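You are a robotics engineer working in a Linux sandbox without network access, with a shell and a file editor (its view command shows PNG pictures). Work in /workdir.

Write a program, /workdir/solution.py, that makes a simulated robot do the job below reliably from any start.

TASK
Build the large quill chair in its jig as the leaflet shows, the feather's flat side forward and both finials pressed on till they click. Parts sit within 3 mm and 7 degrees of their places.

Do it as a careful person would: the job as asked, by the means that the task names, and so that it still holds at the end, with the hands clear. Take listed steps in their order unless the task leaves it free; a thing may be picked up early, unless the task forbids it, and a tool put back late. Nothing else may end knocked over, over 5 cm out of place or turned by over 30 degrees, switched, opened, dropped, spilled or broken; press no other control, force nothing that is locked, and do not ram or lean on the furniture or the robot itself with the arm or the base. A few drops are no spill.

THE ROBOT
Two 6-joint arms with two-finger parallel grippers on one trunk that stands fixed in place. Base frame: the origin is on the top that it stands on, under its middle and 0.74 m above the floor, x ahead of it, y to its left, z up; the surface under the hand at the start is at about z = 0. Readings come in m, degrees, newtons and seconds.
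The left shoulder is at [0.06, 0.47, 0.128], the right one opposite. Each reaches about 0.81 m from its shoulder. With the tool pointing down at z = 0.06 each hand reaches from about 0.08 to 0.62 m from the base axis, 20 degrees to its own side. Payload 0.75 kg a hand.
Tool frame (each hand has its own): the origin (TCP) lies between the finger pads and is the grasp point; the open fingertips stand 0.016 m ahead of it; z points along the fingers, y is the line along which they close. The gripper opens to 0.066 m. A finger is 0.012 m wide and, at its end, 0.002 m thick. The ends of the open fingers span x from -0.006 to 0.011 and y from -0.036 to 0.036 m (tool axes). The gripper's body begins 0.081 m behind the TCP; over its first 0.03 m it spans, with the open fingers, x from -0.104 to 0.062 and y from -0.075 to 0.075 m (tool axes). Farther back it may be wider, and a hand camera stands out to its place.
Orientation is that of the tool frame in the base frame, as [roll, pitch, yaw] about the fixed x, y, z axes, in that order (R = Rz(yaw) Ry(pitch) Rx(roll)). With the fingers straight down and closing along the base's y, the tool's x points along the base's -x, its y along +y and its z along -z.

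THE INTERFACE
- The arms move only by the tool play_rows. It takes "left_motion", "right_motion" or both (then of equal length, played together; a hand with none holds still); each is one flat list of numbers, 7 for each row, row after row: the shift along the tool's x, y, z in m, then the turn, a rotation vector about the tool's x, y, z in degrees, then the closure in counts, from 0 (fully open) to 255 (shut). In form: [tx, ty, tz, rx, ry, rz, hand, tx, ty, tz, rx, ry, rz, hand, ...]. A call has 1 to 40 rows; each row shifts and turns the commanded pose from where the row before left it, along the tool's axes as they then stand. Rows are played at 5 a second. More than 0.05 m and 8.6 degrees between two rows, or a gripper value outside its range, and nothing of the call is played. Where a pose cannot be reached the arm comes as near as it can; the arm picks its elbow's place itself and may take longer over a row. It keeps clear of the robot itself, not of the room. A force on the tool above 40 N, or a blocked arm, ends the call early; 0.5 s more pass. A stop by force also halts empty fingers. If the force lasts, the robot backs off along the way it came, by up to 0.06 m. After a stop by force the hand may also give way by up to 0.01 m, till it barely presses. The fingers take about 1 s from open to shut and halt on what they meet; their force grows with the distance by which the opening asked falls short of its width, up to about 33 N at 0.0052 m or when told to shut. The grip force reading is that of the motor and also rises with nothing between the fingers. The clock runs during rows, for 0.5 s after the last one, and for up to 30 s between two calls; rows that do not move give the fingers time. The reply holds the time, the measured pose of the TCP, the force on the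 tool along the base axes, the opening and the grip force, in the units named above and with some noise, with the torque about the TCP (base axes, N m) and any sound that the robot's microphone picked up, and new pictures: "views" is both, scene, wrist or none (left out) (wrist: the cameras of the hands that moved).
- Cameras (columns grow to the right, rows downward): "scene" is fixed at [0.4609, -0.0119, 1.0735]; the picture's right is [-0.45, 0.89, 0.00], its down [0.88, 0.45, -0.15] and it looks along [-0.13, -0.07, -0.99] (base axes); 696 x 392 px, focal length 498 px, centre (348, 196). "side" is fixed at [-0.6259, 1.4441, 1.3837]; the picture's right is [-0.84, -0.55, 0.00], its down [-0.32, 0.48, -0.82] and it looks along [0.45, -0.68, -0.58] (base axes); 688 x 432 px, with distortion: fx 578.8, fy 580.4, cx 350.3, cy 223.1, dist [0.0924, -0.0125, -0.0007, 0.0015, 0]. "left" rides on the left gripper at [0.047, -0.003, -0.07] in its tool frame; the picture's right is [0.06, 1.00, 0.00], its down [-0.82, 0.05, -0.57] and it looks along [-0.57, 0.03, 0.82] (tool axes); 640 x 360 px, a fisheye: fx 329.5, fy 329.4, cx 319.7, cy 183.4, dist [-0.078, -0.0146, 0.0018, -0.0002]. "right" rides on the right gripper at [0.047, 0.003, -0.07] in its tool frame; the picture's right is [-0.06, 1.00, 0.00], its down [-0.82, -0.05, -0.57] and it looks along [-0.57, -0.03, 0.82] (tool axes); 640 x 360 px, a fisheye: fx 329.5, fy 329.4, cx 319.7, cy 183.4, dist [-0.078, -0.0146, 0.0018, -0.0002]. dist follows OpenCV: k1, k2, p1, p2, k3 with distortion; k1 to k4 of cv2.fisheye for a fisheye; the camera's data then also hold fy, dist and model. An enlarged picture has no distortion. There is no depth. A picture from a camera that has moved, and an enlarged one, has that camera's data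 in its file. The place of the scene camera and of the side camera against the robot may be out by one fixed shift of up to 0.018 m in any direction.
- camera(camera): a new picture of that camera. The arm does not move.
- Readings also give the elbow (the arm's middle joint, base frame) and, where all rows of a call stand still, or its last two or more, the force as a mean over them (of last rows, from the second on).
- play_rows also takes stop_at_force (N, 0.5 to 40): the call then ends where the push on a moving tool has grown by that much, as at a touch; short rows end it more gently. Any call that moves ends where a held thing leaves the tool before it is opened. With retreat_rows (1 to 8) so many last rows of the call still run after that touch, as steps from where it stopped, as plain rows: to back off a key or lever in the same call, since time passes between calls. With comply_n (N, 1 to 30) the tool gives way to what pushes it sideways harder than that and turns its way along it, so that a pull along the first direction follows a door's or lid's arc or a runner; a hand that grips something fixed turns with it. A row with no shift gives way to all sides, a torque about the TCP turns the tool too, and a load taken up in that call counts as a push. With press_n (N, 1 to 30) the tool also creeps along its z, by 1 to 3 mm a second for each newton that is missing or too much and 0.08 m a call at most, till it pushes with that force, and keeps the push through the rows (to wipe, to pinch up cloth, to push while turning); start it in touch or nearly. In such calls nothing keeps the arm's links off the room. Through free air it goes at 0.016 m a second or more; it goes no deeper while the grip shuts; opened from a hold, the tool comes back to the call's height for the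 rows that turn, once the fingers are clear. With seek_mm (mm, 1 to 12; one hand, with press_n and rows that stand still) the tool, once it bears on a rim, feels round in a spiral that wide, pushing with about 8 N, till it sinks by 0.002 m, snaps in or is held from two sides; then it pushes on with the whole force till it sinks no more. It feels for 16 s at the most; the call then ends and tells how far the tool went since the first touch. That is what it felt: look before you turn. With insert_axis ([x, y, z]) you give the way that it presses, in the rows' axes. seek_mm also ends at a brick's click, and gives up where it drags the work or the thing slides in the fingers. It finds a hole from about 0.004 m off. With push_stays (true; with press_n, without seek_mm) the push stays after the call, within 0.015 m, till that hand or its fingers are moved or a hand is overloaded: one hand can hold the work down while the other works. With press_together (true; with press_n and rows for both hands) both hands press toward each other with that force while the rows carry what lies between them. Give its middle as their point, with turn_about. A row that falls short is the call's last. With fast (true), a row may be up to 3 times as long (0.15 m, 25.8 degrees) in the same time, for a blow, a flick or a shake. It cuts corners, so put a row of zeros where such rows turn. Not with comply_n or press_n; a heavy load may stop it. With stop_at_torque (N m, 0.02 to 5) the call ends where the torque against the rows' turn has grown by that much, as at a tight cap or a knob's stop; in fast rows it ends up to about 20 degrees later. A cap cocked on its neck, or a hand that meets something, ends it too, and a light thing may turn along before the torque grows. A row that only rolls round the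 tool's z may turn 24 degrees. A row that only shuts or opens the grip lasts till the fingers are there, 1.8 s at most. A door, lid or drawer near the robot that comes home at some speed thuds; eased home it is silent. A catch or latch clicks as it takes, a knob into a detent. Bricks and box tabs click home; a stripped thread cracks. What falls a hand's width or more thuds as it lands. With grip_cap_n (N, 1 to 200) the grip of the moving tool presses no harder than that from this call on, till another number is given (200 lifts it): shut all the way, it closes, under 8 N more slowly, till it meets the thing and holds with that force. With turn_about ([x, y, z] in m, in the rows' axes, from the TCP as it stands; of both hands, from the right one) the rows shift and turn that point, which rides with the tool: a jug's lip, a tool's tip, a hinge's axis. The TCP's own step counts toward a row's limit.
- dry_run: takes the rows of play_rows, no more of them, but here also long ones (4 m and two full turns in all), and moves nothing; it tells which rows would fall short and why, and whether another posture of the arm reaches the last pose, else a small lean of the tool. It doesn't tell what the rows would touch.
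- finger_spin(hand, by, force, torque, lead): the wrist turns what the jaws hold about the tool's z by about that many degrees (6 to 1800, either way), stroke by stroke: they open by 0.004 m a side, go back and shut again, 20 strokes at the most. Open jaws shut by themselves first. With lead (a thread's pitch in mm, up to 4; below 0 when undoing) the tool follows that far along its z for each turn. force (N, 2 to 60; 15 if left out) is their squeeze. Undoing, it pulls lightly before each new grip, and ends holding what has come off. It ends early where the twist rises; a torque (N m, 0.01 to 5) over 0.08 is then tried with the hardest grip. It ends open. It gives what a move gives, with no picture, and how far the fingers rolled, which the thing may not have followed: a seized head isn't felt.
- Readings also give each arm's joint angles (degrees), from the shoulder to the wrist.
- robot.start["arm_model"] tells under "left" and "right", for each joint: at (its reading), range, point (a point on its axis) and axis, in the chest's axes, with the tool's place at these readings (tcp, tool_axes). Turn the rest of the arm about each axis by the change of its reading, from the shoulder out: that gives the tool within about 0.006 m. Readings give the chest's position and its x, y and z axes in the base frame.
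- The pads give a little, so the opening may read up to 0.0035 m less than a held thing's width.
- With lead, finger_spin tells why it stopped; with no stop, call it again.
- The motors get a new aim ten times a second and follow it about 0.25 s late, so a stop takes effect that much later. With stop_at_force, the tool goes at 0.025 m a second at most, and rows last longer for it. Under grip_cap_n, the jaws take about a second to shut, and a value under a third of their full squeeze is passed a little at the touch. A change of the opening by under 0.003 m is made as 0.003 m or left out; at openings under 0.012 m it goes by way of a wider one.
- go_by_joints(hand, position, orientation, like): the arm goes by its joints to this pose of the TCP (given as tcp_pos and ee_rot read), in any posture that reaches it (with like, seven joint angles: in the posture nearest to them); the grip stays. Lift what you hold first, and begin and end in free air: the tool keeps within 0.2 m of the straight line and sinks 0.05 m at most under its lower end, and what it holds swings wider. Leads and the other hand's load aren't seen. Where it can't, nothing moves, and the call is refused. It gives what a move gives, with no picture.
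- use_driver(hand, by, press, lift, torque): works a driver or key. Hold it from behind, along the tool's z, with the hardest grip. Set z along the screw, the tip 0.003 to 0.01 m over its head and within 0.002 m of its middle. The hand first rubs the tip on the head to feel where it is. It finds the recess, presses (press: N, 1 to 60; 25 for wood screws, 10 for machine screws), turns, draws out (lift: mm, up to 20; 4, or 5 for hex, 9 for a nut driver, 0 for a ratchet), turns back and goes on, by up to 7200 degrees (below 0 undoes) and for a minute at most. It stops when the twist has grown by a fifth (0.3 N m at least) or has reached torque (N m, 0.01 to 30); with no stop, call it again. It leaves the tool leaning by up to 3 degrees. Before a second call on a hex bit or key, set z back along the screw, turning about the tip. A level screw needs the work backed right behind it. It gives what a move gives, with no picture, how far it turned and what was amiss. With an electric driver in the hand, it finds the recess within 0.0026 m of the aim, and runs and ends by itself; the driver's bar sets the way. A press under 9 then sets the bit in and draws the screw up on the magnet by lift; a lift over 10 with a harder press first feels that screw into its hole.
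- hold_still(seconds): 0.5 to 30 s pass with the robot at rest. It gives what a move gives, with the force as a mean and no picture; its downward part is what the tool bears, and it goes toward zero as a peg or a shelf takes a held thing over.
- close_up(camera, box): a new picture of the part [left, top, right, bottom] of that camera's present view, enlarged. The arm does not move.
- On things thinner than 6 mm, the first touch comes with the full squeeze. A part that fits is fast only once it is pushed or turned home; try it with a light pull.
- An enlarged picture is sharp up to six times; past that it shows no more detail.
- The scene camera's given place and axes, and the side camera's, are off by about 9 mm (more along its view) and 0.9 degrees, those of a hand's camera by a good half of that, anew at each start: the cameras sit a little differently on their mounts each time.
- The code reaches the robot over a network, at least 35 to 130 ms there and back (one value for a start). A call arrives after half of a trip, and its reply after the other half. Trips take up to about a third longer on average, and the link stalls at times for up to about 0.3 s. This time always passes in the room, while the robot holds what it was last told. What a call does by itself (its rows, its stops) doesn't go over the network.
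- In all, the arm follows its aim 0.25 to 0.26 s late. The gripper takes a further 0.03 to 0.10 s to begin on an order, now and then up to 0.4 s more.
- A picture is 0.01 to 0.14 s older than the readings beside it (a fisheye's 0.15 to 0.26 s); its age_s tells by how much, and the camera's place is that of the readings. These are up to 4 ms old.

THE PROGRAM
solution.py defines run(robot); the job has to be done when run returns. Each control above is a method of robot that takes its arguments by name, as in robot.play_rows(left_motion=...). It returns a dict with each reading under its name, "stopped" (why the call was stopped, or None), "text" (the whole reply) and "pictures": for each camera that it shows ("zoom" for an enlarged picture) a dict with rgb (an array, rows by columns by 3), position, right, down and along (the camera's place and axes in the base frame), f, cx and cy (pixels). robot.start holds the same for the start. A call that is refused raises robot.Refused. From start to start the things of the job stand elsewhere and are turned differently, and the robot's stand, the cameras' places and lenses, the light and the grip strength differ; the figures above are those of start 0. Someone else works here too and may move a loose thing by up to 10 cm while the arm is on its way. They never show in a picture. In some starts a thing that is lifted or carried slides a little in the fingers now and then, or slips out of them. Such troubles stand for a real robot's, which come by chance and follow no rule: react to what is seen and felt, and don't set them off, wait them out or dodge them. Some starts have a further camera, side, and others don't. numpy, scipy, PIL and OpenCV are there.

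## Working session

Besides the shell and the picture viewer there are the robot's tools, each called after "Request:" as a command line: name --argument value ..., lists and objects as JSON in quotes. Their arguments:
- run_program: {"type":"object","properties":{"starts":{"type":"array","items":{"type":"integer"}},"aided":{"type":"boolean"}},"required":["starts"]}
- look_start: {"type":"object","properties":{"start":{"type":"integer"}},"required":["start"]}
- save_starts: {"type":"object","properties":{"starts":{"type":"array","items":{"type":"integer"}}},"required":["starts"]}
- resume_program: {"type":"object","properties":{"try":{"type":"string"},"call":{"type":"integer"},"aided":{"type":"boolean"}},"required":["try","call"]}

Start 0 reads:
t: 0.0
left_tcp_pos: [0.2872, 0.0231, 0.2268]
left_ee_rot: [179.1, -0.4, 179.7]
left_wrist_force: [0.5, -1.0, 0.4]
left_moment: [-0.01, -0.05, 0.03]
left_width: 0.0659
left_grip_force: 0.0
left_joint angles: [63.0, 33.7, 0.0, 40.4, 0.0, 106.9, 62.7]
left_elbow: [0.158, 0.2769, 0.3439]
right_tcp_pos: [0.3385, -0.2444, 0.2289]
right_ee_rot: [-179.6, -0.7, -179.8]
right_wrist_force: [0.0, 0.7, -0.1]
right_moment: [0.0, 0.0, -0.04]
right_width: 0.0659
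right_grip_force: 0.1
right_joint angles: [39.0, 0.3, 0.0, 89.6, 0.2, 91.0, 38.7]
right_elbow: [0.1069, -0.4321, 0.428]
chest position: [-0.0001, 0.0002, 0.128]
chest axes: [[1.0, 0.0, 0.0], [0.0, 1.0, 0.0], [0.0, 0.0, 1.0]]
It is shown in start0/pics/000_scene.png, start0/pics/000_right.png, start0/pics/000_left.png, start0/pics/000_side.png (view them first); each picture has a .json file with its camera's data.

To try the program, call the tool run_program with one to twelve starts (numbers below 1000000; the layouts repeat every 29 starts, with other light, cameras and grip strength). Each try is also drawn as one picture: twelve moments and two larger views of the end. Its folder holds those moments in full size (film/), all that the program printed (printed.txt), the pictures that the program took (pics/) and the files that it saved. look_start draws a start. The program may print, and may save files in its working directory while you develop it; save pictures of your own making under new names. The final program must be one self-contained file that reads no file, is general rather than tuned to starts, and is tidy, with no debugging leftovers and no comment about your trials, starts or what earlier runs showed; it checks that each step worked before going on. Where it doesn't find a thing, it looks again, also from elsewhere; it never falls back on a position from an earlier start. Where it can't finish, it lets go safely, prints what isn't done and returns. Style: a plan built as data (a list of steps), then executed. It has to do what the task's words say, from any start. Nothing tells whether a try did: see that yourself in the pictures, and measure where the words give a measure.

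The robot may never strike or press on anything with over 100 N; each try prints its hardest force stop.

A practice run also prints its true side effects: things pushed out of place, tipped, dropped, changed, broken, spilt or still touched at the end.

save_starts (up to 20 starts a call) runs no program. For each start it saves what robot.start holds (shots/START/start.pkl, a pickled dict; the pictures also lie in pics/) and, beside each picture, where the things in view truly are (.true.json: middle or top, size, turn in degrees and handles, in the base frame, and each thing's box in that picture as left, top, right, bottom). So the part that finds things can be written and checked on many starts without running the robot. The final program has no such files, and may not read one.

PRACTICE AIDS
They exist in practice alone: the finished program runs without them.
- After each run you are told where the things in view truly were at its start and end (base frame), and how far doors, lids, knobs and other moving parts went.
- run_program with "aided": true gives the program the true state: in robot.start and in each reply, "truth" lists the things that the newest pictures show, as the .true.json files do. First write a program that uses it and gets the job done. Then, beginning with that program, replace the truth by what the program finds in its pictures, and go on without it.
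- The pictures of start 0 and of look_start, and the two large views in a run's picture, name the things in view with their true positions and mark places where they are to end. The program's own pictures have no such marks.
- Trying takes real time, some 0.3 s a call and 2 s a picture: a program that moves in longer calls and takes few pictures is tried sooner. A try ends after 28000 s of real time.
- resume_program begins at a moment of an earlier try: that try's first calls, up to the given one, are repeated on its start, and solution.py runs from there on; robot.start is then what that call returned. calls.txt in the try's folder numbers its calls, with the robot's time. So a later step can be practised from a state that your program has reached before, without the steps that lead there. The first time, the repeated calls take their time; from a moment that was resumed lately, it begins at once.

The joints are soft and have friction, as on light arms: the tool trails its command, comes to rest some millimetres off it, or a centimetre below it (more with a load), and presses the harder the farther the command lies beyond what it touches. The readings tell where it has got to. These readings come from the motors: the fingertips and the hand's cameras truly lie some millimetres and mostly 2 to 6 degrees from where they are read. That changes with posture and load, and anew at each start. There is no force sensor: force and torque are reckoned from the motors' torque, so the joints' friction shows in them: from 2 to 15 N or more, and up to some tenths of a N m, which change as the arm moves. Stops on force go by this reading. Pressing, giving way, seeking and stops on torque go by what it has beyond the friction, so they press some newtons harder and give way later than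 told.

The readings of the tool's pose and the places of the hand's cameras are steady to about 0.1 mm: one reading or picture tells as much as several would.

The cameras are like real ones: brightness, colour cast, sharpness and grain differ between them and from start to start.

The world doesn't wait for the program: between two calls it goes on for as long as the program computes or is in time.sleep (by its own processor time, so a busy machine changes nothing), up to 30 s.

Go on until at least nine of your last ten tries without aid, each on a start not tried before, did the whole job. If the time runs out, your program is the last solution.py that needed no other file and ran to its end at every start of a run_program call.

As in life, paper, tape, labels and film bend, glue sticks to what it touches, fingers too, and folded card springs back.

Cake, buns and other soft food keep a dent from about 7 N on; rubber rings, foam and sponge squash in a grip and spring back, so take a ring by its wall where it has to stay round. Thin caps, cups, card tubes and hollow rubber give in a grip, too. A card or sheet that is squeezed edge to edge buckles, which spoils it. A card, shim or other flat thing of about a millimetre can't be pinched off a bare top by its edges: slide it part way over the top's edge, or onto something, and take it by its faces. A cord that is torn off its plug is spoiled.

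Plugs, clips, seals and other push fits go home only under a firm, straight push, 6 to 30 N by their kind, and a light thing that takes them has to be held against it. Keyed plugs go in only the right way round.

```bash
cd /workdir; ls -laR . | head -50; for f in start0/pics/*.json; do echo $f; cat $f; echo; done; nproc; free -g; python3 -c "import numpy, scipy, cv2, PIL; print(numpy.__version__, scipy.__version__, cv2.__version__, PIL.__version__)"; pip list 2>/dev/null
```

```text
.:
total 16
drwxr-xr-x  4 agent agent 4096 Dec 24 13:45 .
drwxr-xr-x 22 root  root  4096 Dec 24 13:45 ..
drwxr-xr-x  2 agent agent 4096 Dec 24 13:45 pics
drwxr-xr-x  3 agent agent 4096 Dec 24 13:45 start0

./pics:
total 8
drwxr-xr-x 2 agent agent 4096 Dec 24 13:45 .
drwxr-xr-x 4 agent agent 4096 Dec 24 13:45 ..

./start0:
total 12
drwxr-xr-x 3 agent agent 4096 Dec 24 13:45 .
drwxr-xr-x 4 agent agent 4096 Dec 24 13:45 ..
drwxr-xr-x 2 agent agent 4096 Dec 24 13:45 pics

./start0/pics:
total 1424
drwxr-xr-x 2 agent agent   4096 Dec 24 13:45 .
drwxr-xr-x 3 agent agent   4096 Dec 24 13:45 ..
-rw-r--r-- 1 agent agent    272 Jan  1  1970 000_left.json
-rw-r--r-- 1 agent agent 296349 Jan  1  1970 000_left.png
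-rw-r--r-- 1 agent agent    275 Jan  1  1970 000_right.json
-rw-r--r-- 1 agent agent 287484 Jan  1  1970 000_right.png
-rw-r--r-- 1 agent agent    199 Jan  1  1970 000_scene.json
-rw-r--r-- 1 agent agent 465796 Jan  1  1970 000_scene.png
-rw-r--r-- 1 agent agent    279 Jan  1  1970 000_side.json
-rw-r--r-- 1 agent agent 374679 Jan  1  1970 000_side.png
start0/pics/000_left.json
{"position": [0.2396, 0.0193, 0.2973], "right": [-0.0547, 0.9984, 0.0156], "down": [0.822, 0.0361, 0.5683], "along": [0.5668, 0.0439, -0.8227], "f": 329.5, "cx": 319.7, "cy": 183.4, "fy": 329.4, "dist": [-0.078, -0.0146, 0.0018, -0.0002], "model": "fisheye", "age_s": 0.2}
start0/pics/000_right.json
{"position": [0.2917, -0.2415, 0.3], "right": [0.0551, 0.9984, -0.0078], "down": [0.8248, -0.0411, 0.5639], "along": [0.5627, -0.0375, -0.8258], "f": 329.5, "cx": 319.7, "cy": 183.4, "fy": 329.4, "dist": [-0.078, -0.0146, 0.0018, -0.0002], "model": "fisheye", "age_s": 0.186}
start0/pics/000_scene.json
{"position": [0.4609, -0.0119, 1.0735], "right": [-0.4546, 0.8907, 0.0], "down": [0.8811, 0.4497, -0.1464], "along": [-0.1304, -0.0665, -0.9892], "f": 498.2, "cx": 348.0, "cy": 196.0, "age_s": 0.035}
start0/pics/000_side.json
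{"position": [-0.6259, 1.4441, 1.3837], "right": [-0.8354, -0.5496, 0.0], "down": [-0.3174, 0.4824, -0.8164], "along": [0.4487, -0.6821, -0.5775], "f": 578.8, "cx": 350.3, "cy": 223.1, "fy": 580.4, "dist": [0.0924, -0.0125, -0.0007, 0.0015, 0], "model": "radial", "age_s": 0.052}
2
               total        used        free      shared  buff/cache   available
Mem:               3           0           3           0           0           3
Swap:              0           0           0
2.3.5 1.16.1 4.12.0 12.3.0
```

View /workdir/start0/pics/000_scene.png

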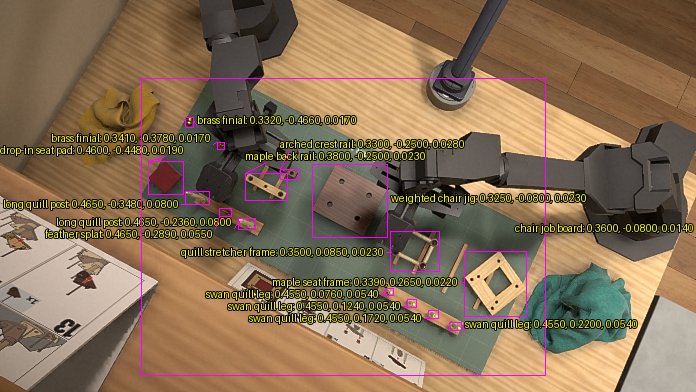

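View /workdir/start0/pics/000_right.png

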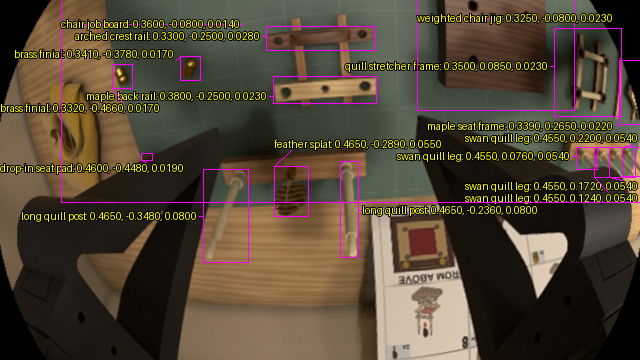

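View /workdir/start0/pics/000_left.png

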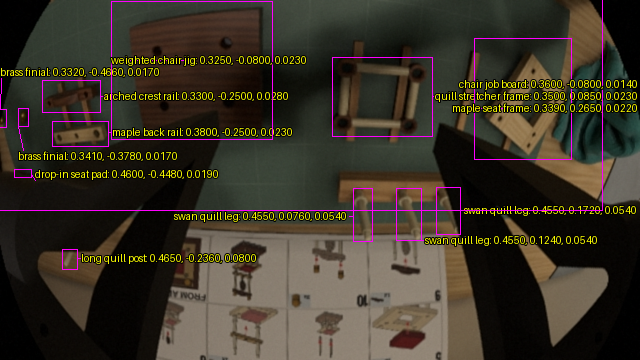

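View /workdir/start0/pics/000_side.png

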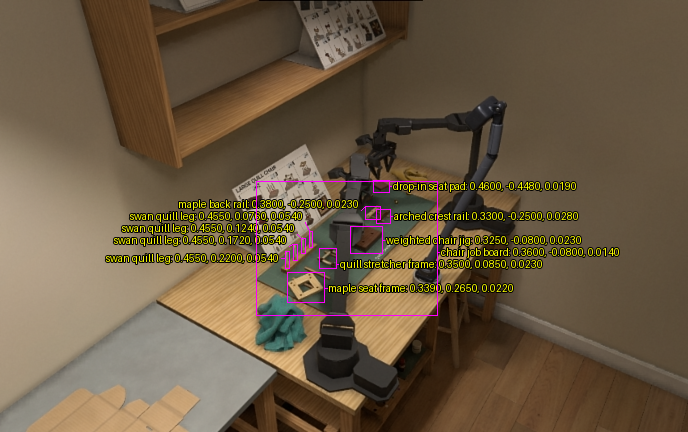

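Request:
save_starts --starts '[0,1,2,3,4,5,6,7,8,9,10,11,12,13,14,15,16,17,18,19]'

```text
shots/0: start.pkl, pics/000_scene.true.json, pics/000_right.true.json, pics/000_left.true.json, pics/000_side.true.json
shots/1: start.pkl, pics/000_scene.true.json, pics/000_right.true.json, pics/000_left.true.json, pics/000_side.true.json
shots/2: start.pkl, pics/000_scene.true.json, pics/000_right.true.json, pics/000_left.true.json, pics/000_side.true.json
shots/3: start.pkl, pics/000_scene.true.json, pics/000_right.true.json, pics/000_left.true.json, pics/000_side.true.json
shots/4: start.pkl, pics/000_scene.true.json, pics/000_right.true.json, pics/000_left.true.json, pics/000_side.true.json
shots/5: start.pkl, pics/000_scene.true.json, pics/000_right.true.json, pics/000_left.true.json, pics/000_side.true.json
shots/6: start.pkl, pics/000_scene.true.json, pics/000_right.true.json, pics/000_left.true.json, pics/000_side.true.json
shots/7: start.pkl, pics/000_scene.true.json, pics/000_right.true.json, pics/000_left.true.json, pics/000_side.true.json
shots/8: start.pkl, pics/000_scene.true.json, pics/000_right.true.json, pics/000_left.true.json, pics/000_side.true.json
shots/9: start.pkl, pics/000_scene.true.json, pics/000_right.true.json, pics/000_left.true.json, pics/000_side.true.json
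shots/10: start.pkl, pics/000_scene.true.json, pics/000_right.true.json, pics/000_left.true.json, pics/000_side.true.json
shots/11: start.pkl, pics/000_scene.true.json, pics/000_right.true.json, pics/000_left.true.json, pics/000_side.true.json
shots/12: start.pkl, pics/000_scene.true.json, pics/000_right.true.json, pics/000_left.true.json, pics/000_side.true.json
shots/13: start.pkl, pics/000_scene.true.json, pics/000_right.true.json, pics/000_left.true.json, pics/000_side.true.json
shots/14: start.pkl, pics/000_scene.true.json, pics/000_right.true.json, pics/000_left.true.json, pics/000_side.true.json
shots/15: start.pkl, pics/000_scene.true.json, pics/000_right.true.json, pics/000_left.true.json, pics/000_side.true.json
shots/16: start.pkl, pics/000_scene.true.json, pics/000_right.true.json, pics/000_left.true.json, pics/000_side.true.json
shots/17: start.pkl, pics/000_scene.true.json, pics/000_right.true.json, pics/000_left.true.json, pics/000_side.true.json
shots/18: start.pkl, pics/000_scene.true.json, pics/000_right.true.json, pics/000_left.true.json, pics/000_side.true.json
shots/19: start.pkl, pics/000_scene.true.json, pics/000_right.true.json, pics/000_left.true.json, pics/000_side.true.json
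```

Request:
look_start --start 1

```text
t: 0.0
left_tcp_pos: [0.2865, 0.0269, 0.2268]
left_ee_rot: [179.1, -0.4, 179.7]
left_wrist_force: [-0.6, -0.8, 0.3]
left_moment: [-0.01, 0.01, 0.0]
left_width: 0.066
left_grip_force: 0.0
left_joint angles: [62.9, 32.5, 0.0, 42.6, 0.0, 105.9, 62.5]
left_elbow: [0.156, 0.2822, 0.349]
right_tcp_pos: [0.3328, -0.3331, 0.2809]
right_ee_rot: [-179.6, -0.7, 180.0]
right_wrist_force: [-0.3, 0.3, -0.2]
right_moment: [0.03, -0.05, 0.01]
right_width: 0.066
right_grip_force: 0.1
right_joint angles: [26.7, -9.0, 0.0, 90.0, 0.0, 99.9, 26.6]
right_elbow: [0.0701, -0.465, 0.4338]
chest position: [0.0, 0.0, 0.1281]
chest axes: [[1.0, 0.0, 0.0], [0.0, 1.0, 0.0], [0.0, 0.0, 1.0]]
pictures: runs/002_start1/pics/000_scene.png, runs/002_start1/pics/000_right.png, runs/002_start1/pics/000_left.png, runs/002_start1/pics/000_side.png
```

```bash
cd /workdir; ls -R shots/0 runs; cat shots/0/pics/000_scene.true.json; echo; python3 -c "
import pickle
s=pickle.load(open('shots/0/start.pkl','rb'))
for k,v in s.items():
    if k=='pictures':
        for c,p in v.items(): print(c,{a:(b if a!='rgb' else b.shape) for a,b in p.items()})
    else: print(k,':',v)
"
```

```text
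runs:
002_start1

runs/002_start1:
pics

runs/002_start1/pics:
000_left.json
000_left.png
000_right.json
000_right.png
000_scene.json
000_scene.png
000_side.json
000_side.png

shots/0:
pics
start.pkl

shots/0/pics:
000_left.json
000_left.png
000_left.true.json
000_right.json
000_right.png
000_right.true.json
000_scene.json
000_scene.png
000_scene.true.json
000_side.json
000_side.png
000_side.true.json
{"time_s": 0.0, "things": [{"name": "swan quill leg", "centre": [0.455, 0.22, 0.054], "size": [0.014, 0.014, 0.087], "yaw": -90.0, "tilt": 0, "foot_top_z": [0.01, 0.097], "box": [449, 322, 461, 330]}, {"name": "swan quill leg", "centre": [0.455, 0.172, 0.054], "size": [0.014, 0.014, 0.087], "yaw": -90.0, "tilt": 0, "foot_top_z": [0.01, 0.097], "box": [428, 310, 438, 318]}, {"name": "swan quill leg", "centre": [0.455, 0.124, 0.054], "size": [0.014, 0.014, 0.087], "yaw": -90.0, "tilt": 0, "foot_top_z": [0.01, 0.097], "box": [407, 299, 416, 307]}, {"name": "swan quill leg", "centre": [0.455, 0.076, 0.054], "size": [0.014, 0.014, 0.087], "yaw": -90.0, "tilt": 0, "foot_top_z": [0.01, 0.097], "box": [385, 288, 393, 295]}, {"name": "quill stretcher frame", "centre": [0.35, 0.085, 0.023], "size": [0.082, 0.072, 0.009], "yaw": -90.0, "tilt": 0, "foot_top_z": [0.018, 0.027], "box": [390, 231, 439, 271]}, {"name": "maple seat frame", "centre": [0.339, 0.265, 0.022], "size": [0.096, 0.092, 0.01], "yaw": -117.0, "tilt": 7, "foot_top_z": [0.009, 0.035], "box": [464, 251, 526, 316]}, {"name": "long quill post", "centre": [0.465, -0.236, 0.08], "size": [0.014, 0.014, 0.133], "yaw": -90.0, "tilt": 0, "foot_top_z": [0.013, 0.146], "box": [238, 218, 255, 229]}, {"name": "long quill post", "centre": [0.465, -0.348, 0.08], "size": [0.014, 0.014, 0.133], "yaw": -90.0, "tilt": 0, "foot_top_z": [0.013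, 0.146], "box": [185, 191, 209, 204]}, {"name": "maple back rail", "centre": [0.38, -0.25, 0.023], "size": [0.092, 0.016, 0.009], "yaw": -90.0, "tilt": 0, "foot_top_z": [0.018, 0.027], "box": [245, 173, 287, 200]}, {"name": "feather splat", "centre": [0.465, -0.289, 0.055], "size": [0.029, 0.01, 0.083], "yaw": -90.0, "tilt": 0, "foot_top_z": [0.013, 0.096], "box": [219, 208, 231, 216]}, {"name": "arched crest rail", "centre": [0.33, -0.25, 0.028], "size": [0.092, 0.013, 0.021], "yaw": -90.0, "tilt": 0, "foot_top_z": [0.018, 0.039], "box": [280, 169, 298, 179]}, {"name": "drop-in seat pad", "centre": [0.46, -0.448, 0.019], "size": [0.052, 0.052, 0.018], "yaw": 165.0, "tilt": 0, "foot_top_z": [0.01, 0.028], "box": [148, 161, 183, 194]}, {"name": "brass finial", "centre": [0.341, -0.378, 0.017], "size": [0.015, 0.015, 0.02], "yaw": -106.0, "tilt": 86, "foot_top_z": [0.008, 0.027], "box": [217, 142, 224, 149]}, {"name": "brass finial", "centre": [0.332, -0.466, 0.017], "size": [0.015, 0.015, 0.02], "yaw": 129.0, "tilt": 86, "foot_top_z": [0.008, 0.027], "box": [185, 117, 193, 127]}, {"name": "weighted chair jig", "centre": [0.325, -0.08, 0.023], "size": [0.12, 0.11, 0.026], "yaw": -90.0, "tilt": 0, "foot_top_z": [0.01, 0.036], "box": [312, 164, 387, 237]}, {"name": "chair job board", "centre": [0.36, -0.08, 0.014], "size": [0.8, 0.32, 0.028], "yaw": -90.0, "tilt": 0, "foot_top_z": [0.0, 0.028], "box": [141, 78, 545, 375]}]}
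stopped : None
text : t: 0.0
left_tcp_pos: [0.2872, 0.0231, 0.2268]
left_ee_rot: [179.1, -0.4, 179.7]
left_wrist_force: [0.5, -1.0, 0.4]
left_moment: [-0.01, -0.05, 0.03]
left_width: 0.0659
left_grip_force: 0.0
left_joint angles: [63.0, 33.7, 0.0, 40.4, 0.0, 106.9, 62.7]
left_elbow: [0.158, 0.2769, 0.3439]
right_tcp_pos: [0.3385, -0.2444, 0.2289]
right_ee_rot: [-179.6, -0.7, -179.8]
right_wrist_force: [0.0, 0.7, -0.1]
right_moment: [0.0, 0.0, -0.04]
right_width: 0.0659
right_grip_force: 0.1
right_joint angles: [39.0, 0.3, 0.0, 89.6, 0.2, 91.0, 38.7]
right_elbow: [0.1069, -0.4321, 0.428]
chest position: [-0.0001, 0.0002, 0.128]
chest axes: [[1.0, 0.0, 0.0], [0.0, 1.0, 0.0], [0.0, 0.0, 1.0]]
t : 0.0
left_tcp_pos : [0.2872, 0.0231, 0.2268]
left_ee_rot : [179.1, -0.4, 179.7]
left_wrist_force : [0.5, -1.0, 0.4]
left_moment : [-0.01, -0.05, 0.03]
left_width : 0.0659
left_grip_force : 0.0
left_joint angles : [63.0, 33.7, 0.0, 40.4, 0.0, 106.9, 62.7]
left_elbow : [0.158, 0.2769, 0.3439]
right_tcp_pos : [0.3385, -0.2444, 0.2289]
right_ee_rot : [-179.6, -0.7, -179.8]
right_wrist_force : [0.0, 0.7, -0.1]
right_moment : [0.0, 0.0, -0.04]
right_width : 0.0659
right_grip_force : 0.1
right_joint angles : [39.0, 0.3, 0.0, 89.6, 0.2, 91.0, 38.7]
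right_elbow : [0.1069, -0.4321, 0.428]
chest position : [-0.0001, 0.0002, 0.128]
chest axes : [[1.0, 0.0, 0.0], [0.0, 1.0, 0.0], [0.0, 0.0, 1.0]]
scene {'position': array([ 0.4609, -0.0119,  1.0735]), 'right': array([-0.4546,  0.8907,  0.    ]), 'down': array([ 0.8811,  0.4497, -0.1464]), 'along': array([-0.1304, -0.0665, -0.9892]), 'f': 498.2, 'cx': 348.0, 'cy': 196.0, 'age_s': 0.035, 'rgb': (392, 696, 3)}
right {'position': array([ 0.2917, -0.2415,  0.3   ]), 'right': array([ 0.0551,  0.9984, -0.0078]), 'down': array([ 0.8248, -0.0411,  0.5639]), 'along': array([ 0.5627, -0.0375, -0.8258]), 'f': 329.5, 'cx': 319.7, 'cy': 183.4, 'fy': 329.4, 'dist': array([-0.078 , -0.0146,  0.0018, -0.0002]), 'model': 'fisheye', 'age_s': 0.186, 'rgb': (360, 640, 3)}
left {'position': array([0.2396, 0.0193, 0.2973]), 'right': array([-0.0547,  0.9984,  0.0156]), 'down': array([0.822 , 0.0361, 0.5683]), 'along': array([ 0.5668,  0.0439, -0.8227]), 'f': 329.5, 'cx': 319.7, 'cy': 183.4, 'fy': 329.4, 'dist': array([-0.078 , -0.0146,  0.0018, -0.0002]), 'model': 'fisheye', 'age_s': 0.2, 'rgb': (360, 640, 3)}
side {'position': array([-0.6259,  1.4441,  1.3837]), 'right': array([-0.8354, -0.5496,  0.    ]), 'down': array([-0.3174,  0.4824, -0.8164]), 'along': array([ 0.4487, -0.6821, -0.5775]), 'f': 578.8, 'cx': 350.3, 'cy': 223.1, 'fy': 580.4, 'dist': array([ 0.0924, -0.0125, -0.0007,  0.0015,  0.    ]), 'model': 'radial', 'age_s': 0.052, 'rgb': (432, 688, 3)}
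arm_model : {'left': {'at': [63.04, 33.73, 0.0, 40.38, 0.04, 106.87, 62.68], 'range': [[-175.0, 175.0], [-104.0, 70.0], [0.0, 0.0], [2.0, 178.0], [-175.0, 175.0], [-105.0, 126.0], [-175.0, 175.0]], 'point': [[0.06, 0.47, -0.048], [0.06, 0.47, 0.0], [0.06, 0.47, 0.0], [0.158, 0.2774, 0.2165], [0.2452, 0.1059, 0.2712], [0.2888, 0.0202, 0.2986], [0.2879, 0.0218, 0.1939]], 'axis': [[0.0, 0.0, -1.0], [0.8913, 0.4533, 0.0], [0.0, 0.0, 0.0], [0.8913, 0.4533, 0.0], [-0.436, 0.8573, -0.2737], [0.8914, 0.4532, -0.0006], [0.0083, -0.015, 0.9999]], 'slides': [False, False, False, False, False, False, False], 'tcp': [0.2872, 0.0232, 0.0989], 'tool_axes': [[-1.0, 0.0056, 0.0076], [0.0057, 0.9999, 0.0149], [-0.0075, 0.015, -0.9999]]}, 'right': {'at': [38.97, 0.28, 0.0, 89.55, 0.16, 91.0, 38.69], 'range': [[-175.0, 175.0], [-104.0, 70.0], [0.0, 0.0], [2.0, 178.0], [-175.0, 175.0], [-105.0, 126.0], [-175.0, 175.0]], 'point': [[0.06, -0.47, -0.048], [0.06, -0.47, 0.0], [0.06, -0.47, 0.0], [0.1074, -0.4316, 0.2997], [0.2629, -0.3059, 0.3003], [0.3407, -0.243, 0.3006], [0.3393, -0.2437, 0.1959]], 'axis': [[0.0, 0.0, 1.0], [-0.6289, 0.7775, 0.0], [0.0, 0.0, 0.0], [-0.6289, 0.7775, 0.0], [0.7775, 0.6289, 0.0029], [-0.6289, 0.7775, 0.0028], [-0.0131, -0.007, -0.9999]], 'slides': [False, False, False, False, False, False, False], 'tcp': [0.3382, -0.2444, 0.1009], 'tool_axes': [[-0.9999, -0.004, 0.0123], [-0.0041, 1.0, -0.0069], [-0.0123, -0.007, -0.9999]]}}
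```

View /workdir/runs/002_start1/pics/000_scene.png

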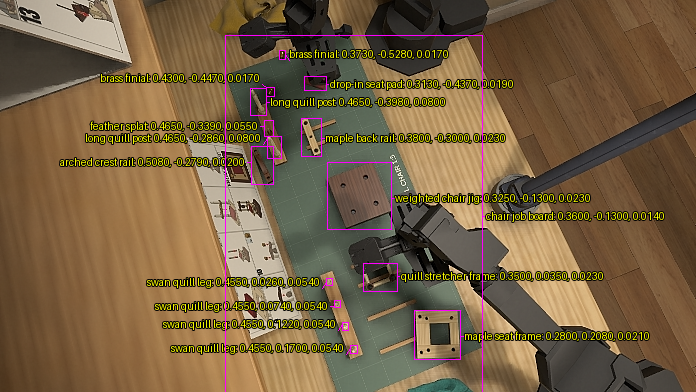

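View /workdir/runs/002_start1/pics/000_side.png

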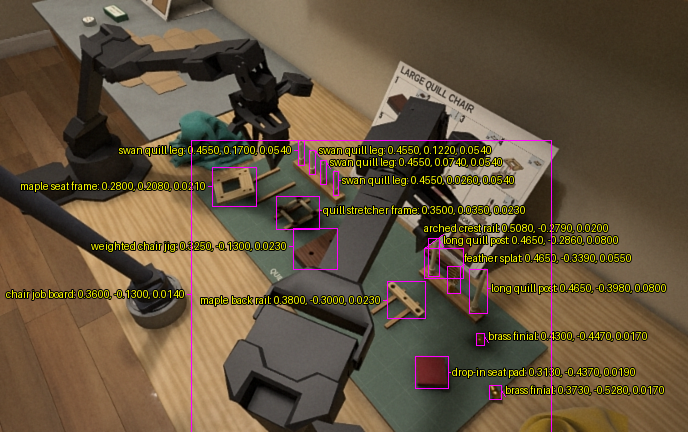

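Request:
save_starts --starts '[20,21,22,23,24,25,26,27,28,29,30,31,32,58]'

```text
shots/20: start.pkl, pics/000_scene.true.json, pics/000_right.true.json, pics/000_left.true.json, pics/000_side.true.json
shots/21: start.pkl, pics/000_scene.true.json, pics/000_right.true.json, pics/000_left.true.json, pics/000_side.true.json
shots/22: start.pkl, pics/000_scene.true.json, pics/000_right.true.json, pics/000_left.true.json, pics/000_side.true.json
shots/23: start.pkl, pics/000_scene.true.json, pics/000_right.true.json, pics/000_left.true.json, pics/000_side.true.json
shots/24: start.pkl, pics/000_scene.true.json, pics/000_right.true.json, pics/000_left.true.json, pics/000_side.true.json
shots/25: start.pkl, pics/000_scene.true.json, pics/000_right.true.json, pics/000_left.true.json, pics/000_side.true.json
shots/26: start.pkl, pics/000_scene.true.json, pics/000_right.true.json, pics/000_left.true.json, pics/000_side.true.json
shots/27: start.pkl, pics/000_scene.true.json, pics/000_right.true.json, pics/000_left.true.json, pics/000_side.true.json
shots/28: start.pkl, pics/000_scene.true.json, pics/000_right.true.json, pics/000_left.true.json, pics/000_side.true.json
shots/29: start.pkl, pics/000_scene.true.json, pics/000_right.true.json, pics/000_left.true.json, pics/000_side.true.json
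shots/30: start.pkl, pics/000_scene.true.json, pics/000_right.true.json, pics/000_left.true.json, pics/000_side.true.json
shots/31: start.pkl, pics/000_scene.true.json, pics/000_right.true.json, pics/000_left.true.json, pics/000_side.true.json
shots/32: start.pkl, pics/000_scene.true.json, pics/000_right.true.json, pics/000_left.true.json, pics/000_side.true.json
shots/58: start.pkl, pics/000_scene.true.json, pics/000_right.true.json, pics/000_left.true.json, pics/000_side.true.json
```

```bash
cd /workdir; cat > tab.py <<'E'
import json,glob,sys,pickle,os
import numpy as np
def truth(s):
    out={}
    for f in glob.glob(f'shots/{s}/pics/*.true.json'):
        for t in json.load(open(f))['things']:
            out[(t['name'],tuple(t['centre']))]=t
    return list(out.values())
if __name__=='__main__':
  S=sorted(int(x) for x in os.listdir('shots'))
  names=['chair job board','weighted chair jig','swan quill leg','quill stretcher frame','maple seat frame','long quill post','maple back rail','feather splat','arched crest rail','drop-in seat pad','brass finial']
  for n in names:
    print('==',n)
    for s in S:
        T=truth(s)
        b=[t for t in T if t['name']=='chair job board'][0]
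        bc=np.array(b['centre']); 
        L=[t for t in T if t['name']==n]
        if n=='chair job board': print(s,b['centre'],b['yaw'],b['size'],sorted(os.path.basename(f)[4:-4] for f in glob.glob(f'shots/{s}/pics/*.png')), set(t['name'] for t in T)-set(names));continue
        print(s,' | '.join('%s y%.0f t%.0f z%s'%(np.round((np.array(t['centre'])-[bc[0],bc[1],0])*1000).astype(int),t['yaw'],t['tilt'],np.round(np.array(t['foot_top_z'])*1000).astype(int)) for t in sorted(L,key=lambda t:t['centre'][1])))
E
python3 tab.py
```

```text
== chair job board
0 [0.36, -0.08, 0.014] -90.0 [0.8, 0.32, 0.028] ['left', 'right', 'scene', 'side'] set()
1 [0.36, -0.13, 0.014] -90.0 [0.8, 0.32, 0.028] ['left', 'right', 'scene', 'side'] set()
2 [0.36, 0.02, 0.014] -90.0 [0.8, 0.32, 0.028] ['left', 'right', 'scene', 'side'] set()
3 [0.36, -0.08, 0.014] -90.0 [0.8, 0.32, 0.028] ['left', 'right', 'scene', 'side'] set()
4 [0.36, 0.02, 0.014] -90.0 [0.8, 0.32, 0.028] ['left', 'right', 'scene', 'side'] set()
5 [0.36, -0.13, 0.014] -90.0 [0.8, 0.32, 0.028] ['left', 'right', 'scene', 'side'] set()
6 [0.36, 0.02, 0.014] -90.0 [0.8, 0.32, 0.028] ['left', 'right', 'scene', 'side'] set()
7 [0.36, 0.02, 0.014] -90.0 [0.8, 0.32, 0.028] ['left', 'right', 'scene', 'side'] set()
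8 [0.36, 0.02, 0.014] -90.0 [0.8, 0.32, 0.028] ['left', 'right', 'scene', 'side'] set()
9 [0.36, 0.02, 0.014] -90.0 [0.8, 0.32, 0.028] ['left', 'right', 'scene', 'side'] set()
10 [0.36, 0.02, 0.014] -90.0 [0.8, 0.32, 0.028] ['left', 'right', 'scene', 'side'] set()Traceback (most recent call last):
  File "/workdir/tab.py", line 16, in <module>
    b=[t for t in T if t['name']=='chair job board'][0]
      ~~~~~~~~~~~~~~~~~~~~~~~~~~~~~~~~~~~~~~~~~~~~~~^^^
IndexError: list index out of range
```

```bash
cd /workdir; cat > tab.py <<'E'
import json,glob,sys,pickle,os
import numpy as np
def truth(s):
    out={}
    for f in glob.glob(f'shots/{s}/pics/*.true.json'):
        for t in json.load(open(f))['things']:
            out[(t['name'],tuple(t['centre']))]=t
    return list(out.values())
if __name__=='__main__':
  S=sorted(int(x) for x in os.listdir('shots'))
  names=['chair job board','weighted chair jig','swan quill leg','quill stretcher frame','maple seat frame','long quill post','maple back rail','feather splat','arched crest rail','drop-in seat pad','brass finial']
  for s in S:
    T=truth(s)
    print(s,[(t['name'],t['centre'],t['yaw']) for t in T if t['name'] in names[:2]],[os.path.basename(f)[4:-4] for f in glob.glob(f'shots/{s}/pics/*side.png')],set(t['name'] for t in T)-set(names))
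  for n in names[2:]:
    print('==',n)
    for s in S:
        T=truth(s)
        b=[t for t in T if t['name']=='weighted chair jig']
        if not b: print(s,'no jig');continue
        bc=np.array(b[0]['centre']); 
        L=[t for t in T if t['name']==n]
        print(s,' | '.join('%s y%.0f t%.0f z%s'%(np.round((np.array(t['centre'])-[bc[0],bc[1],0])*1000).astype(int),t['yaw'],t['tilt'],np.round(np.array(t['foot_top_z'])*1000).astype(int)) for t in sorted(L,key=lambda t:t['centre'][1])))
E
python3 tab.py > tab.txt; head -35 tab.txt; grep -A34 '== swan' tab.txt | head -8;  grep -A34 '== quill str' tab.txt;  grep -A34 '== maple seat' tab.txt
```

```text
0 [('weighted chair jig', [0.325, -0.08, 0.023], -90.0), ('chair job board', [0.36, -0.08, 0.014], -90.0)] ['side'] set()
1 [('weighted chair jig', [0.325, -0.13, 0.023], -90.0), ('chair job board', [0.36, -0.13, 0.014], -90.0)] ['side'] set()
2 [('weighted chair jig', [0.325, 0.02, 0.023], -90.0), ('chair job board', [0.36, 0.02, 0.014], -90.0)] ['side'] set()
3 [('weighted chair jig', [0.325, -0.08, 0.023], -90.0), ('chair job board', [0.36, -0.08, 0.014], -90.0)] ['side'] set()
4 [('weighted chair jig', [0.325, 0.02, 0.023], -90.0), ('chair job board', [0.36, 0.02, 0.014], -90.0)] ['side'] set()
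5 [('weighted chair jig', [0.325, -0.13, 0.023], -90.0), ('chair job board', [0.36, -0.13, 0.014], -90.0)] ['side'] set()
6 [('weighted chair jig', [0.325, 0.02, 0.023], -90.0), ('chair job board', [0.36, 0.02, 0.014], -90.0)] ['side'] set()
7 [('weighted chair jig', [0.325, 0.02, 0.023], -90.0), ('chair job board', [0.36, 0.02, 0.014], -90.0)] ['side'] set()
8 [('weighted chair jig', [0.325, 0.02, 0.023], -90.0), ('chair job board', [0.36, 0.02, 0.014], -90.0)] ['side'] set()
9 [('weighted chair jig', [0.325, 0.02, 0.023], -90.0), ('chair job board', [0.36, 0.02, 0.014], -90.0)] ['side'] set()
10 [('weighted chair jig', [0.325, 0.02, 0.023], -90.0), ('chair job board', [0.36, 0.02, 0.014], -90.0)] ['side'] set()
11 [('weighted chair jig', [0.325, -0.13, 0.023], -90.0)] ['side'] {'teal t-shirt'}
12 [('weighted chair jig', [0.325, 0.02, 0.023], -90.0), ('chair job board', [0.36, 0.02, 0.014], -90.0)] ['side'] set()
13 [('weighted chair jig', [0.325, 0.02, 0.023], -90.0), ('chair job board', [0.36, 0.02, 0.014], -90.0)] ['side'] set()
14 [('weighted chair jig', [0.325, 0.02, 0.023], -90.0), ('chair job board', [0.36, 0.02, 0.014], -90.0)] ['side'] set()
15 [('weighted chair jig', [0.325, -0.13, 0.023], -90.0), ('chair job board', [0.36, -0.13, 0.014], -90.0)] ['side'] set()
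16 [('weighted chair jig', [0.325, 0.02, 0.023], -90.0), ('chair job board', [0.36, 0.02, 0.014], -90.0)] ['side'] set()
17 [('weighted chair jig', [0.325, 0.02, 0.023], -90.0), ('chair job board', [0.36, 0.02, 0.014], -90.0)] ['side'] set()
18 [('weighted chair jig', [0.325, 0.02, 0.023], -90.0), ('chair job board', [0.36, 0.02, 0.014], -90.0)] ['side'] set()
19 [('weighted chair jig', [0.325, -0.13, 0.023], -90.0)] ['side'] {'teal t-shirt'}
20 [('weighted chair jig', [0.325, 0.02, 0.023], -90.0), ('chair job board', [0.36, 0.02, 0.014], -90.0)] ['side'] set()
21 [('weighted chair jig', [0.325, -0.13, 0.023], -90.0)] ['side'] {'teal t-shirt'}
22 [('weighted chair jig', [0.325, -0.08, 0.023], -90.0), ('chair job board', [0.36, -0.08, 0.014], -90.0)] ['side'] set()
23 [('weighted chair jig', [0.325, 0.02, 0.023], -90.0), ('chair job board', [0.36, 0.02, 0.014], -90.0)] ['side'] set()
24 [('weighted chair jig', [0.325, 0.02, 0.023], -90.0), ('chair job board', [0.36, 0.02, 0.014], -90.0)] ['side'] set()
25 [('weighted chair jig', [0.325, 0.02, 0.023], -90.0), ('chair job board', [0.36, 0.02, 0.014], -90.0)] ['side'] set()
26 [('weighted chair jig', [0.325, -0.13, 0.023], -90.0), ('chair job board', [0.36, -0.13, 0.014], -90.0)] ['side'] set()
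27 [('weighted chair jig', [0.325, 0.02, 0.023], -90.0), ('chair job board', [0.36, 0.02, 0.014], -90.0)] ['side'] set()
28 [('weighted chair jig', [0.325, 0.02, 0.023], -90.0), ('chair job board', [0.36, 0.02, 0.014], -90.0)] ['side'] set()
29 [('weighted chair jig', [0.325, -0.08, 0.023], -90.0), ('chair job board', [0.36, -0.08, 0.014], -90.0)] ['side'] set()
30 [('weighted chair jig', [0.325, -0.13, 0.023], -90.0)] ['side'] {'teal t-shirt'}
31 [('weighted chair jig', [0.325, 0.02, 0.023], -90.0), ('chair job board', [0.36, 0.02, 0.014], -90.0)] ['side'] set()
32 [('weighted chair jig', [0.325, -0.08, 0.023], -90.0), ('chair job board', [0.36, -0.08, 0.014], -90.0)] ['side'] set()
58 [('weighted chair jig', [0.325, -0.08, 0.023], -90.0), ('chair job board', [0.36, -0.08, 0.014], -90.0)] ['side'] set()
== swan quill leg
== swan quill leg
0 [130 156  54] y-90 t0 z[10 97] | [130 204  54] y-90 t0 z[10 97] | [130 252  54] y-90 t0 z[10 97] | [130 300  54] y-90 t0 z[10 97]
1 [130 156  54] y-90 t0 z[10 97] | [130 204  54] y-90 t0 z[10 97] | [130 252  54] y-90 t0 z[10 97] | [130 300  54] y-90 t0 z[10 97]
2 [130 156  54] y-90 t0 z[10 97] | [130 204  54] y-90 t0 z[10 97] | [130 252  54] y-90 t0 z[10 97] | [130 300  54] y-90 t0 z[10 97]
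3 [130 156  54] y-90 t0 z[10 97] | [130 204  54] y-90 t0 z[10 97] | [130 252  54] y-90 t0 z[10 97] | [130 300  54] y-90 t0 z[10 97]
4 [130 156  54] y-90 t0 z[10 97] | [130 204  54] y-90 t0 z[10 97] | [130 252  54] y-90 t0 z[10 97] | [130 300  54] y-90 t0 z[10 97]
5 [130 156  54] y-90 t0 z[10 97] | [130 204  54] y-90 t0 z[10 97] | [130 252  54] y-90 t0 z[10 97] | [130 300  54] y-90 t0 z[10 97]
6 [130 156  54] y-90 t0 z[10 97] | [130 204  54] y-90 t0 z[10 97] | [130 252  54] y-90 t0 z[10 97] | [130 300  54] y-90 t0 z[10 97]
== quill stretcher frame
0 [ 25 165  23] y-90 t0 z[18 27]
1 [ 25 165  23] y-90 t0 z[18 27]
2 [ 25 165  23] y-90 t0 z[18 27]
3 [ 25 165  23] y-90 t0 z[18 27]
4 [ 25 165  23] y-90 t0 z[18 27]
5 [ 25 165  23] y-90 t0 z[18 27]
6 [ 25 165  23] y-90 t0 z[18 27]
7 [ 25 165  23] y-90 t0 z[18 27]
8 [ 25 165  23] y-90 t0 z[18 27]
9 [ 25 165  23] y-90 t0 z[18 27]
10 [ 25 165  23] y-90 t0 z[18 27]
11 [ 25 165  23] y-90 t0 z[18 27]
12 [ 25 165  23] y-90 t0 z[18 27]
13 [ 25 165  23] y-90 t0 z[18 27]
14 [ 25 165  23] y-90 t0 z[18 27]
15 [ 25 165  23] y-90 t0 z[18 27]
16 [ 25 165  23] y-90 t0 z[18 27]
17 [ 25 165  23] y-90 t0 z[18 27]
18 [ 25 165  23] y-90 t0 z[18 27]
19 [ 25 165  23] y-90 t0 z[18 27]
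20 [ 25 165  23] y-90 t0 z[18 27]
21 [ 25 165  23] y-90 t0 z[18 27]
22 [ 25 165  23] y-90 t0 z[18 27]
23 [ 25 165  23] y-90 t0 z[18 27]
24 [ 25 165  23] y-90 t0 z[18 27]
25 [ 25 165  23] y-90 t0 z[18 27]
26 [ 25 165  23] y-90 t0 z[18 27]
27 [ 25 165  23] y-90 t0 z[18 27]
28 [ 25 165  23] y-90 t0 z[18 27]
29 [ 25 165  23] y-90 t0 z[18 27]
30 [ 25 165  23] y-90 t0 z[18 27]
31 [ 25 165  23] y-90 t0 z[18 27]
32 [ 25 165  23] y-90 t0 z[18 27]
58 [ 25 165  23] y-90 t0 z[18 27]
== maple seat frame
0 [ 14 345  22] y-117 t7 z[ 9 35]
1 [-45 338  21] y-110 t7 z[10 32]
2 [-39 342  20] y38 t6 z[10 30]
3 [ -9 286  23] y-61 t0 z[18 28]
4 [-66 331  20] y131 t5 z[ 9 31]
5 [-37 314  22] y60 t7 z[10 34]
6 [  6 286  23] y-112 t0 z[18 28]
7 [-60 327  20] y165 t6 z[10 30]
8 [ 24 268  22] y91 t9 z[10 35]
9 [-13 337  21] y-114 t7 z[10 32]
10 [  7 316  23] y-34 t0 z[18 28]
11 [-34 310  22] y-160 t6 z[10 34]
12 [-47 280  20] y-18 t7 z[10 31]
13 [ 42 345  22] y-177 t8 z[10 33]
14 [ 39 284  23] y149 t0 z[18 28]
15 [-52 334  21] y-99 t7 z[10 31]
16 [ 42 325  23] y-80 t8 z[10 36]
17 [ 32 349  21] y126 t7 z[ 8 34]
18 [205 339  14] y-100 t9 z[ 0 27]
19 [-53 316  20] y-157 t6 z[10 31]
20 [-52 293  21] y-122 t5 z[10 32]
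21 [ -7 350  21] y-53 t7 z[ 8 34]
22 [-21 310  23] y-7 t0 z[18 28]
23 [-20 316  23] y63 t0 z[18 28]
24 [-57 317  20] y141 t6 z[10 30]
25 [-54 291  20] y-89 t7 z[10 31]
26 [154 390  15] y80 t0 z[10 20]
27 [ 17 349  21] y-163 t7 z[ 9 33]
28 [-35 359  20] y-169 t7 z[ 9 32]
29 [ 14 345  22] y-117 t7 z[ 9 35]
30 [-46 338  21] y-110 t7 z[10 32]
31 [-39 341  20] y38 t6 z[10 30]
32 [ -9 286  23] y-61 t0 z[18 28]
58 [ 14 345  22] y-117 t7 z[ 9 35]
```

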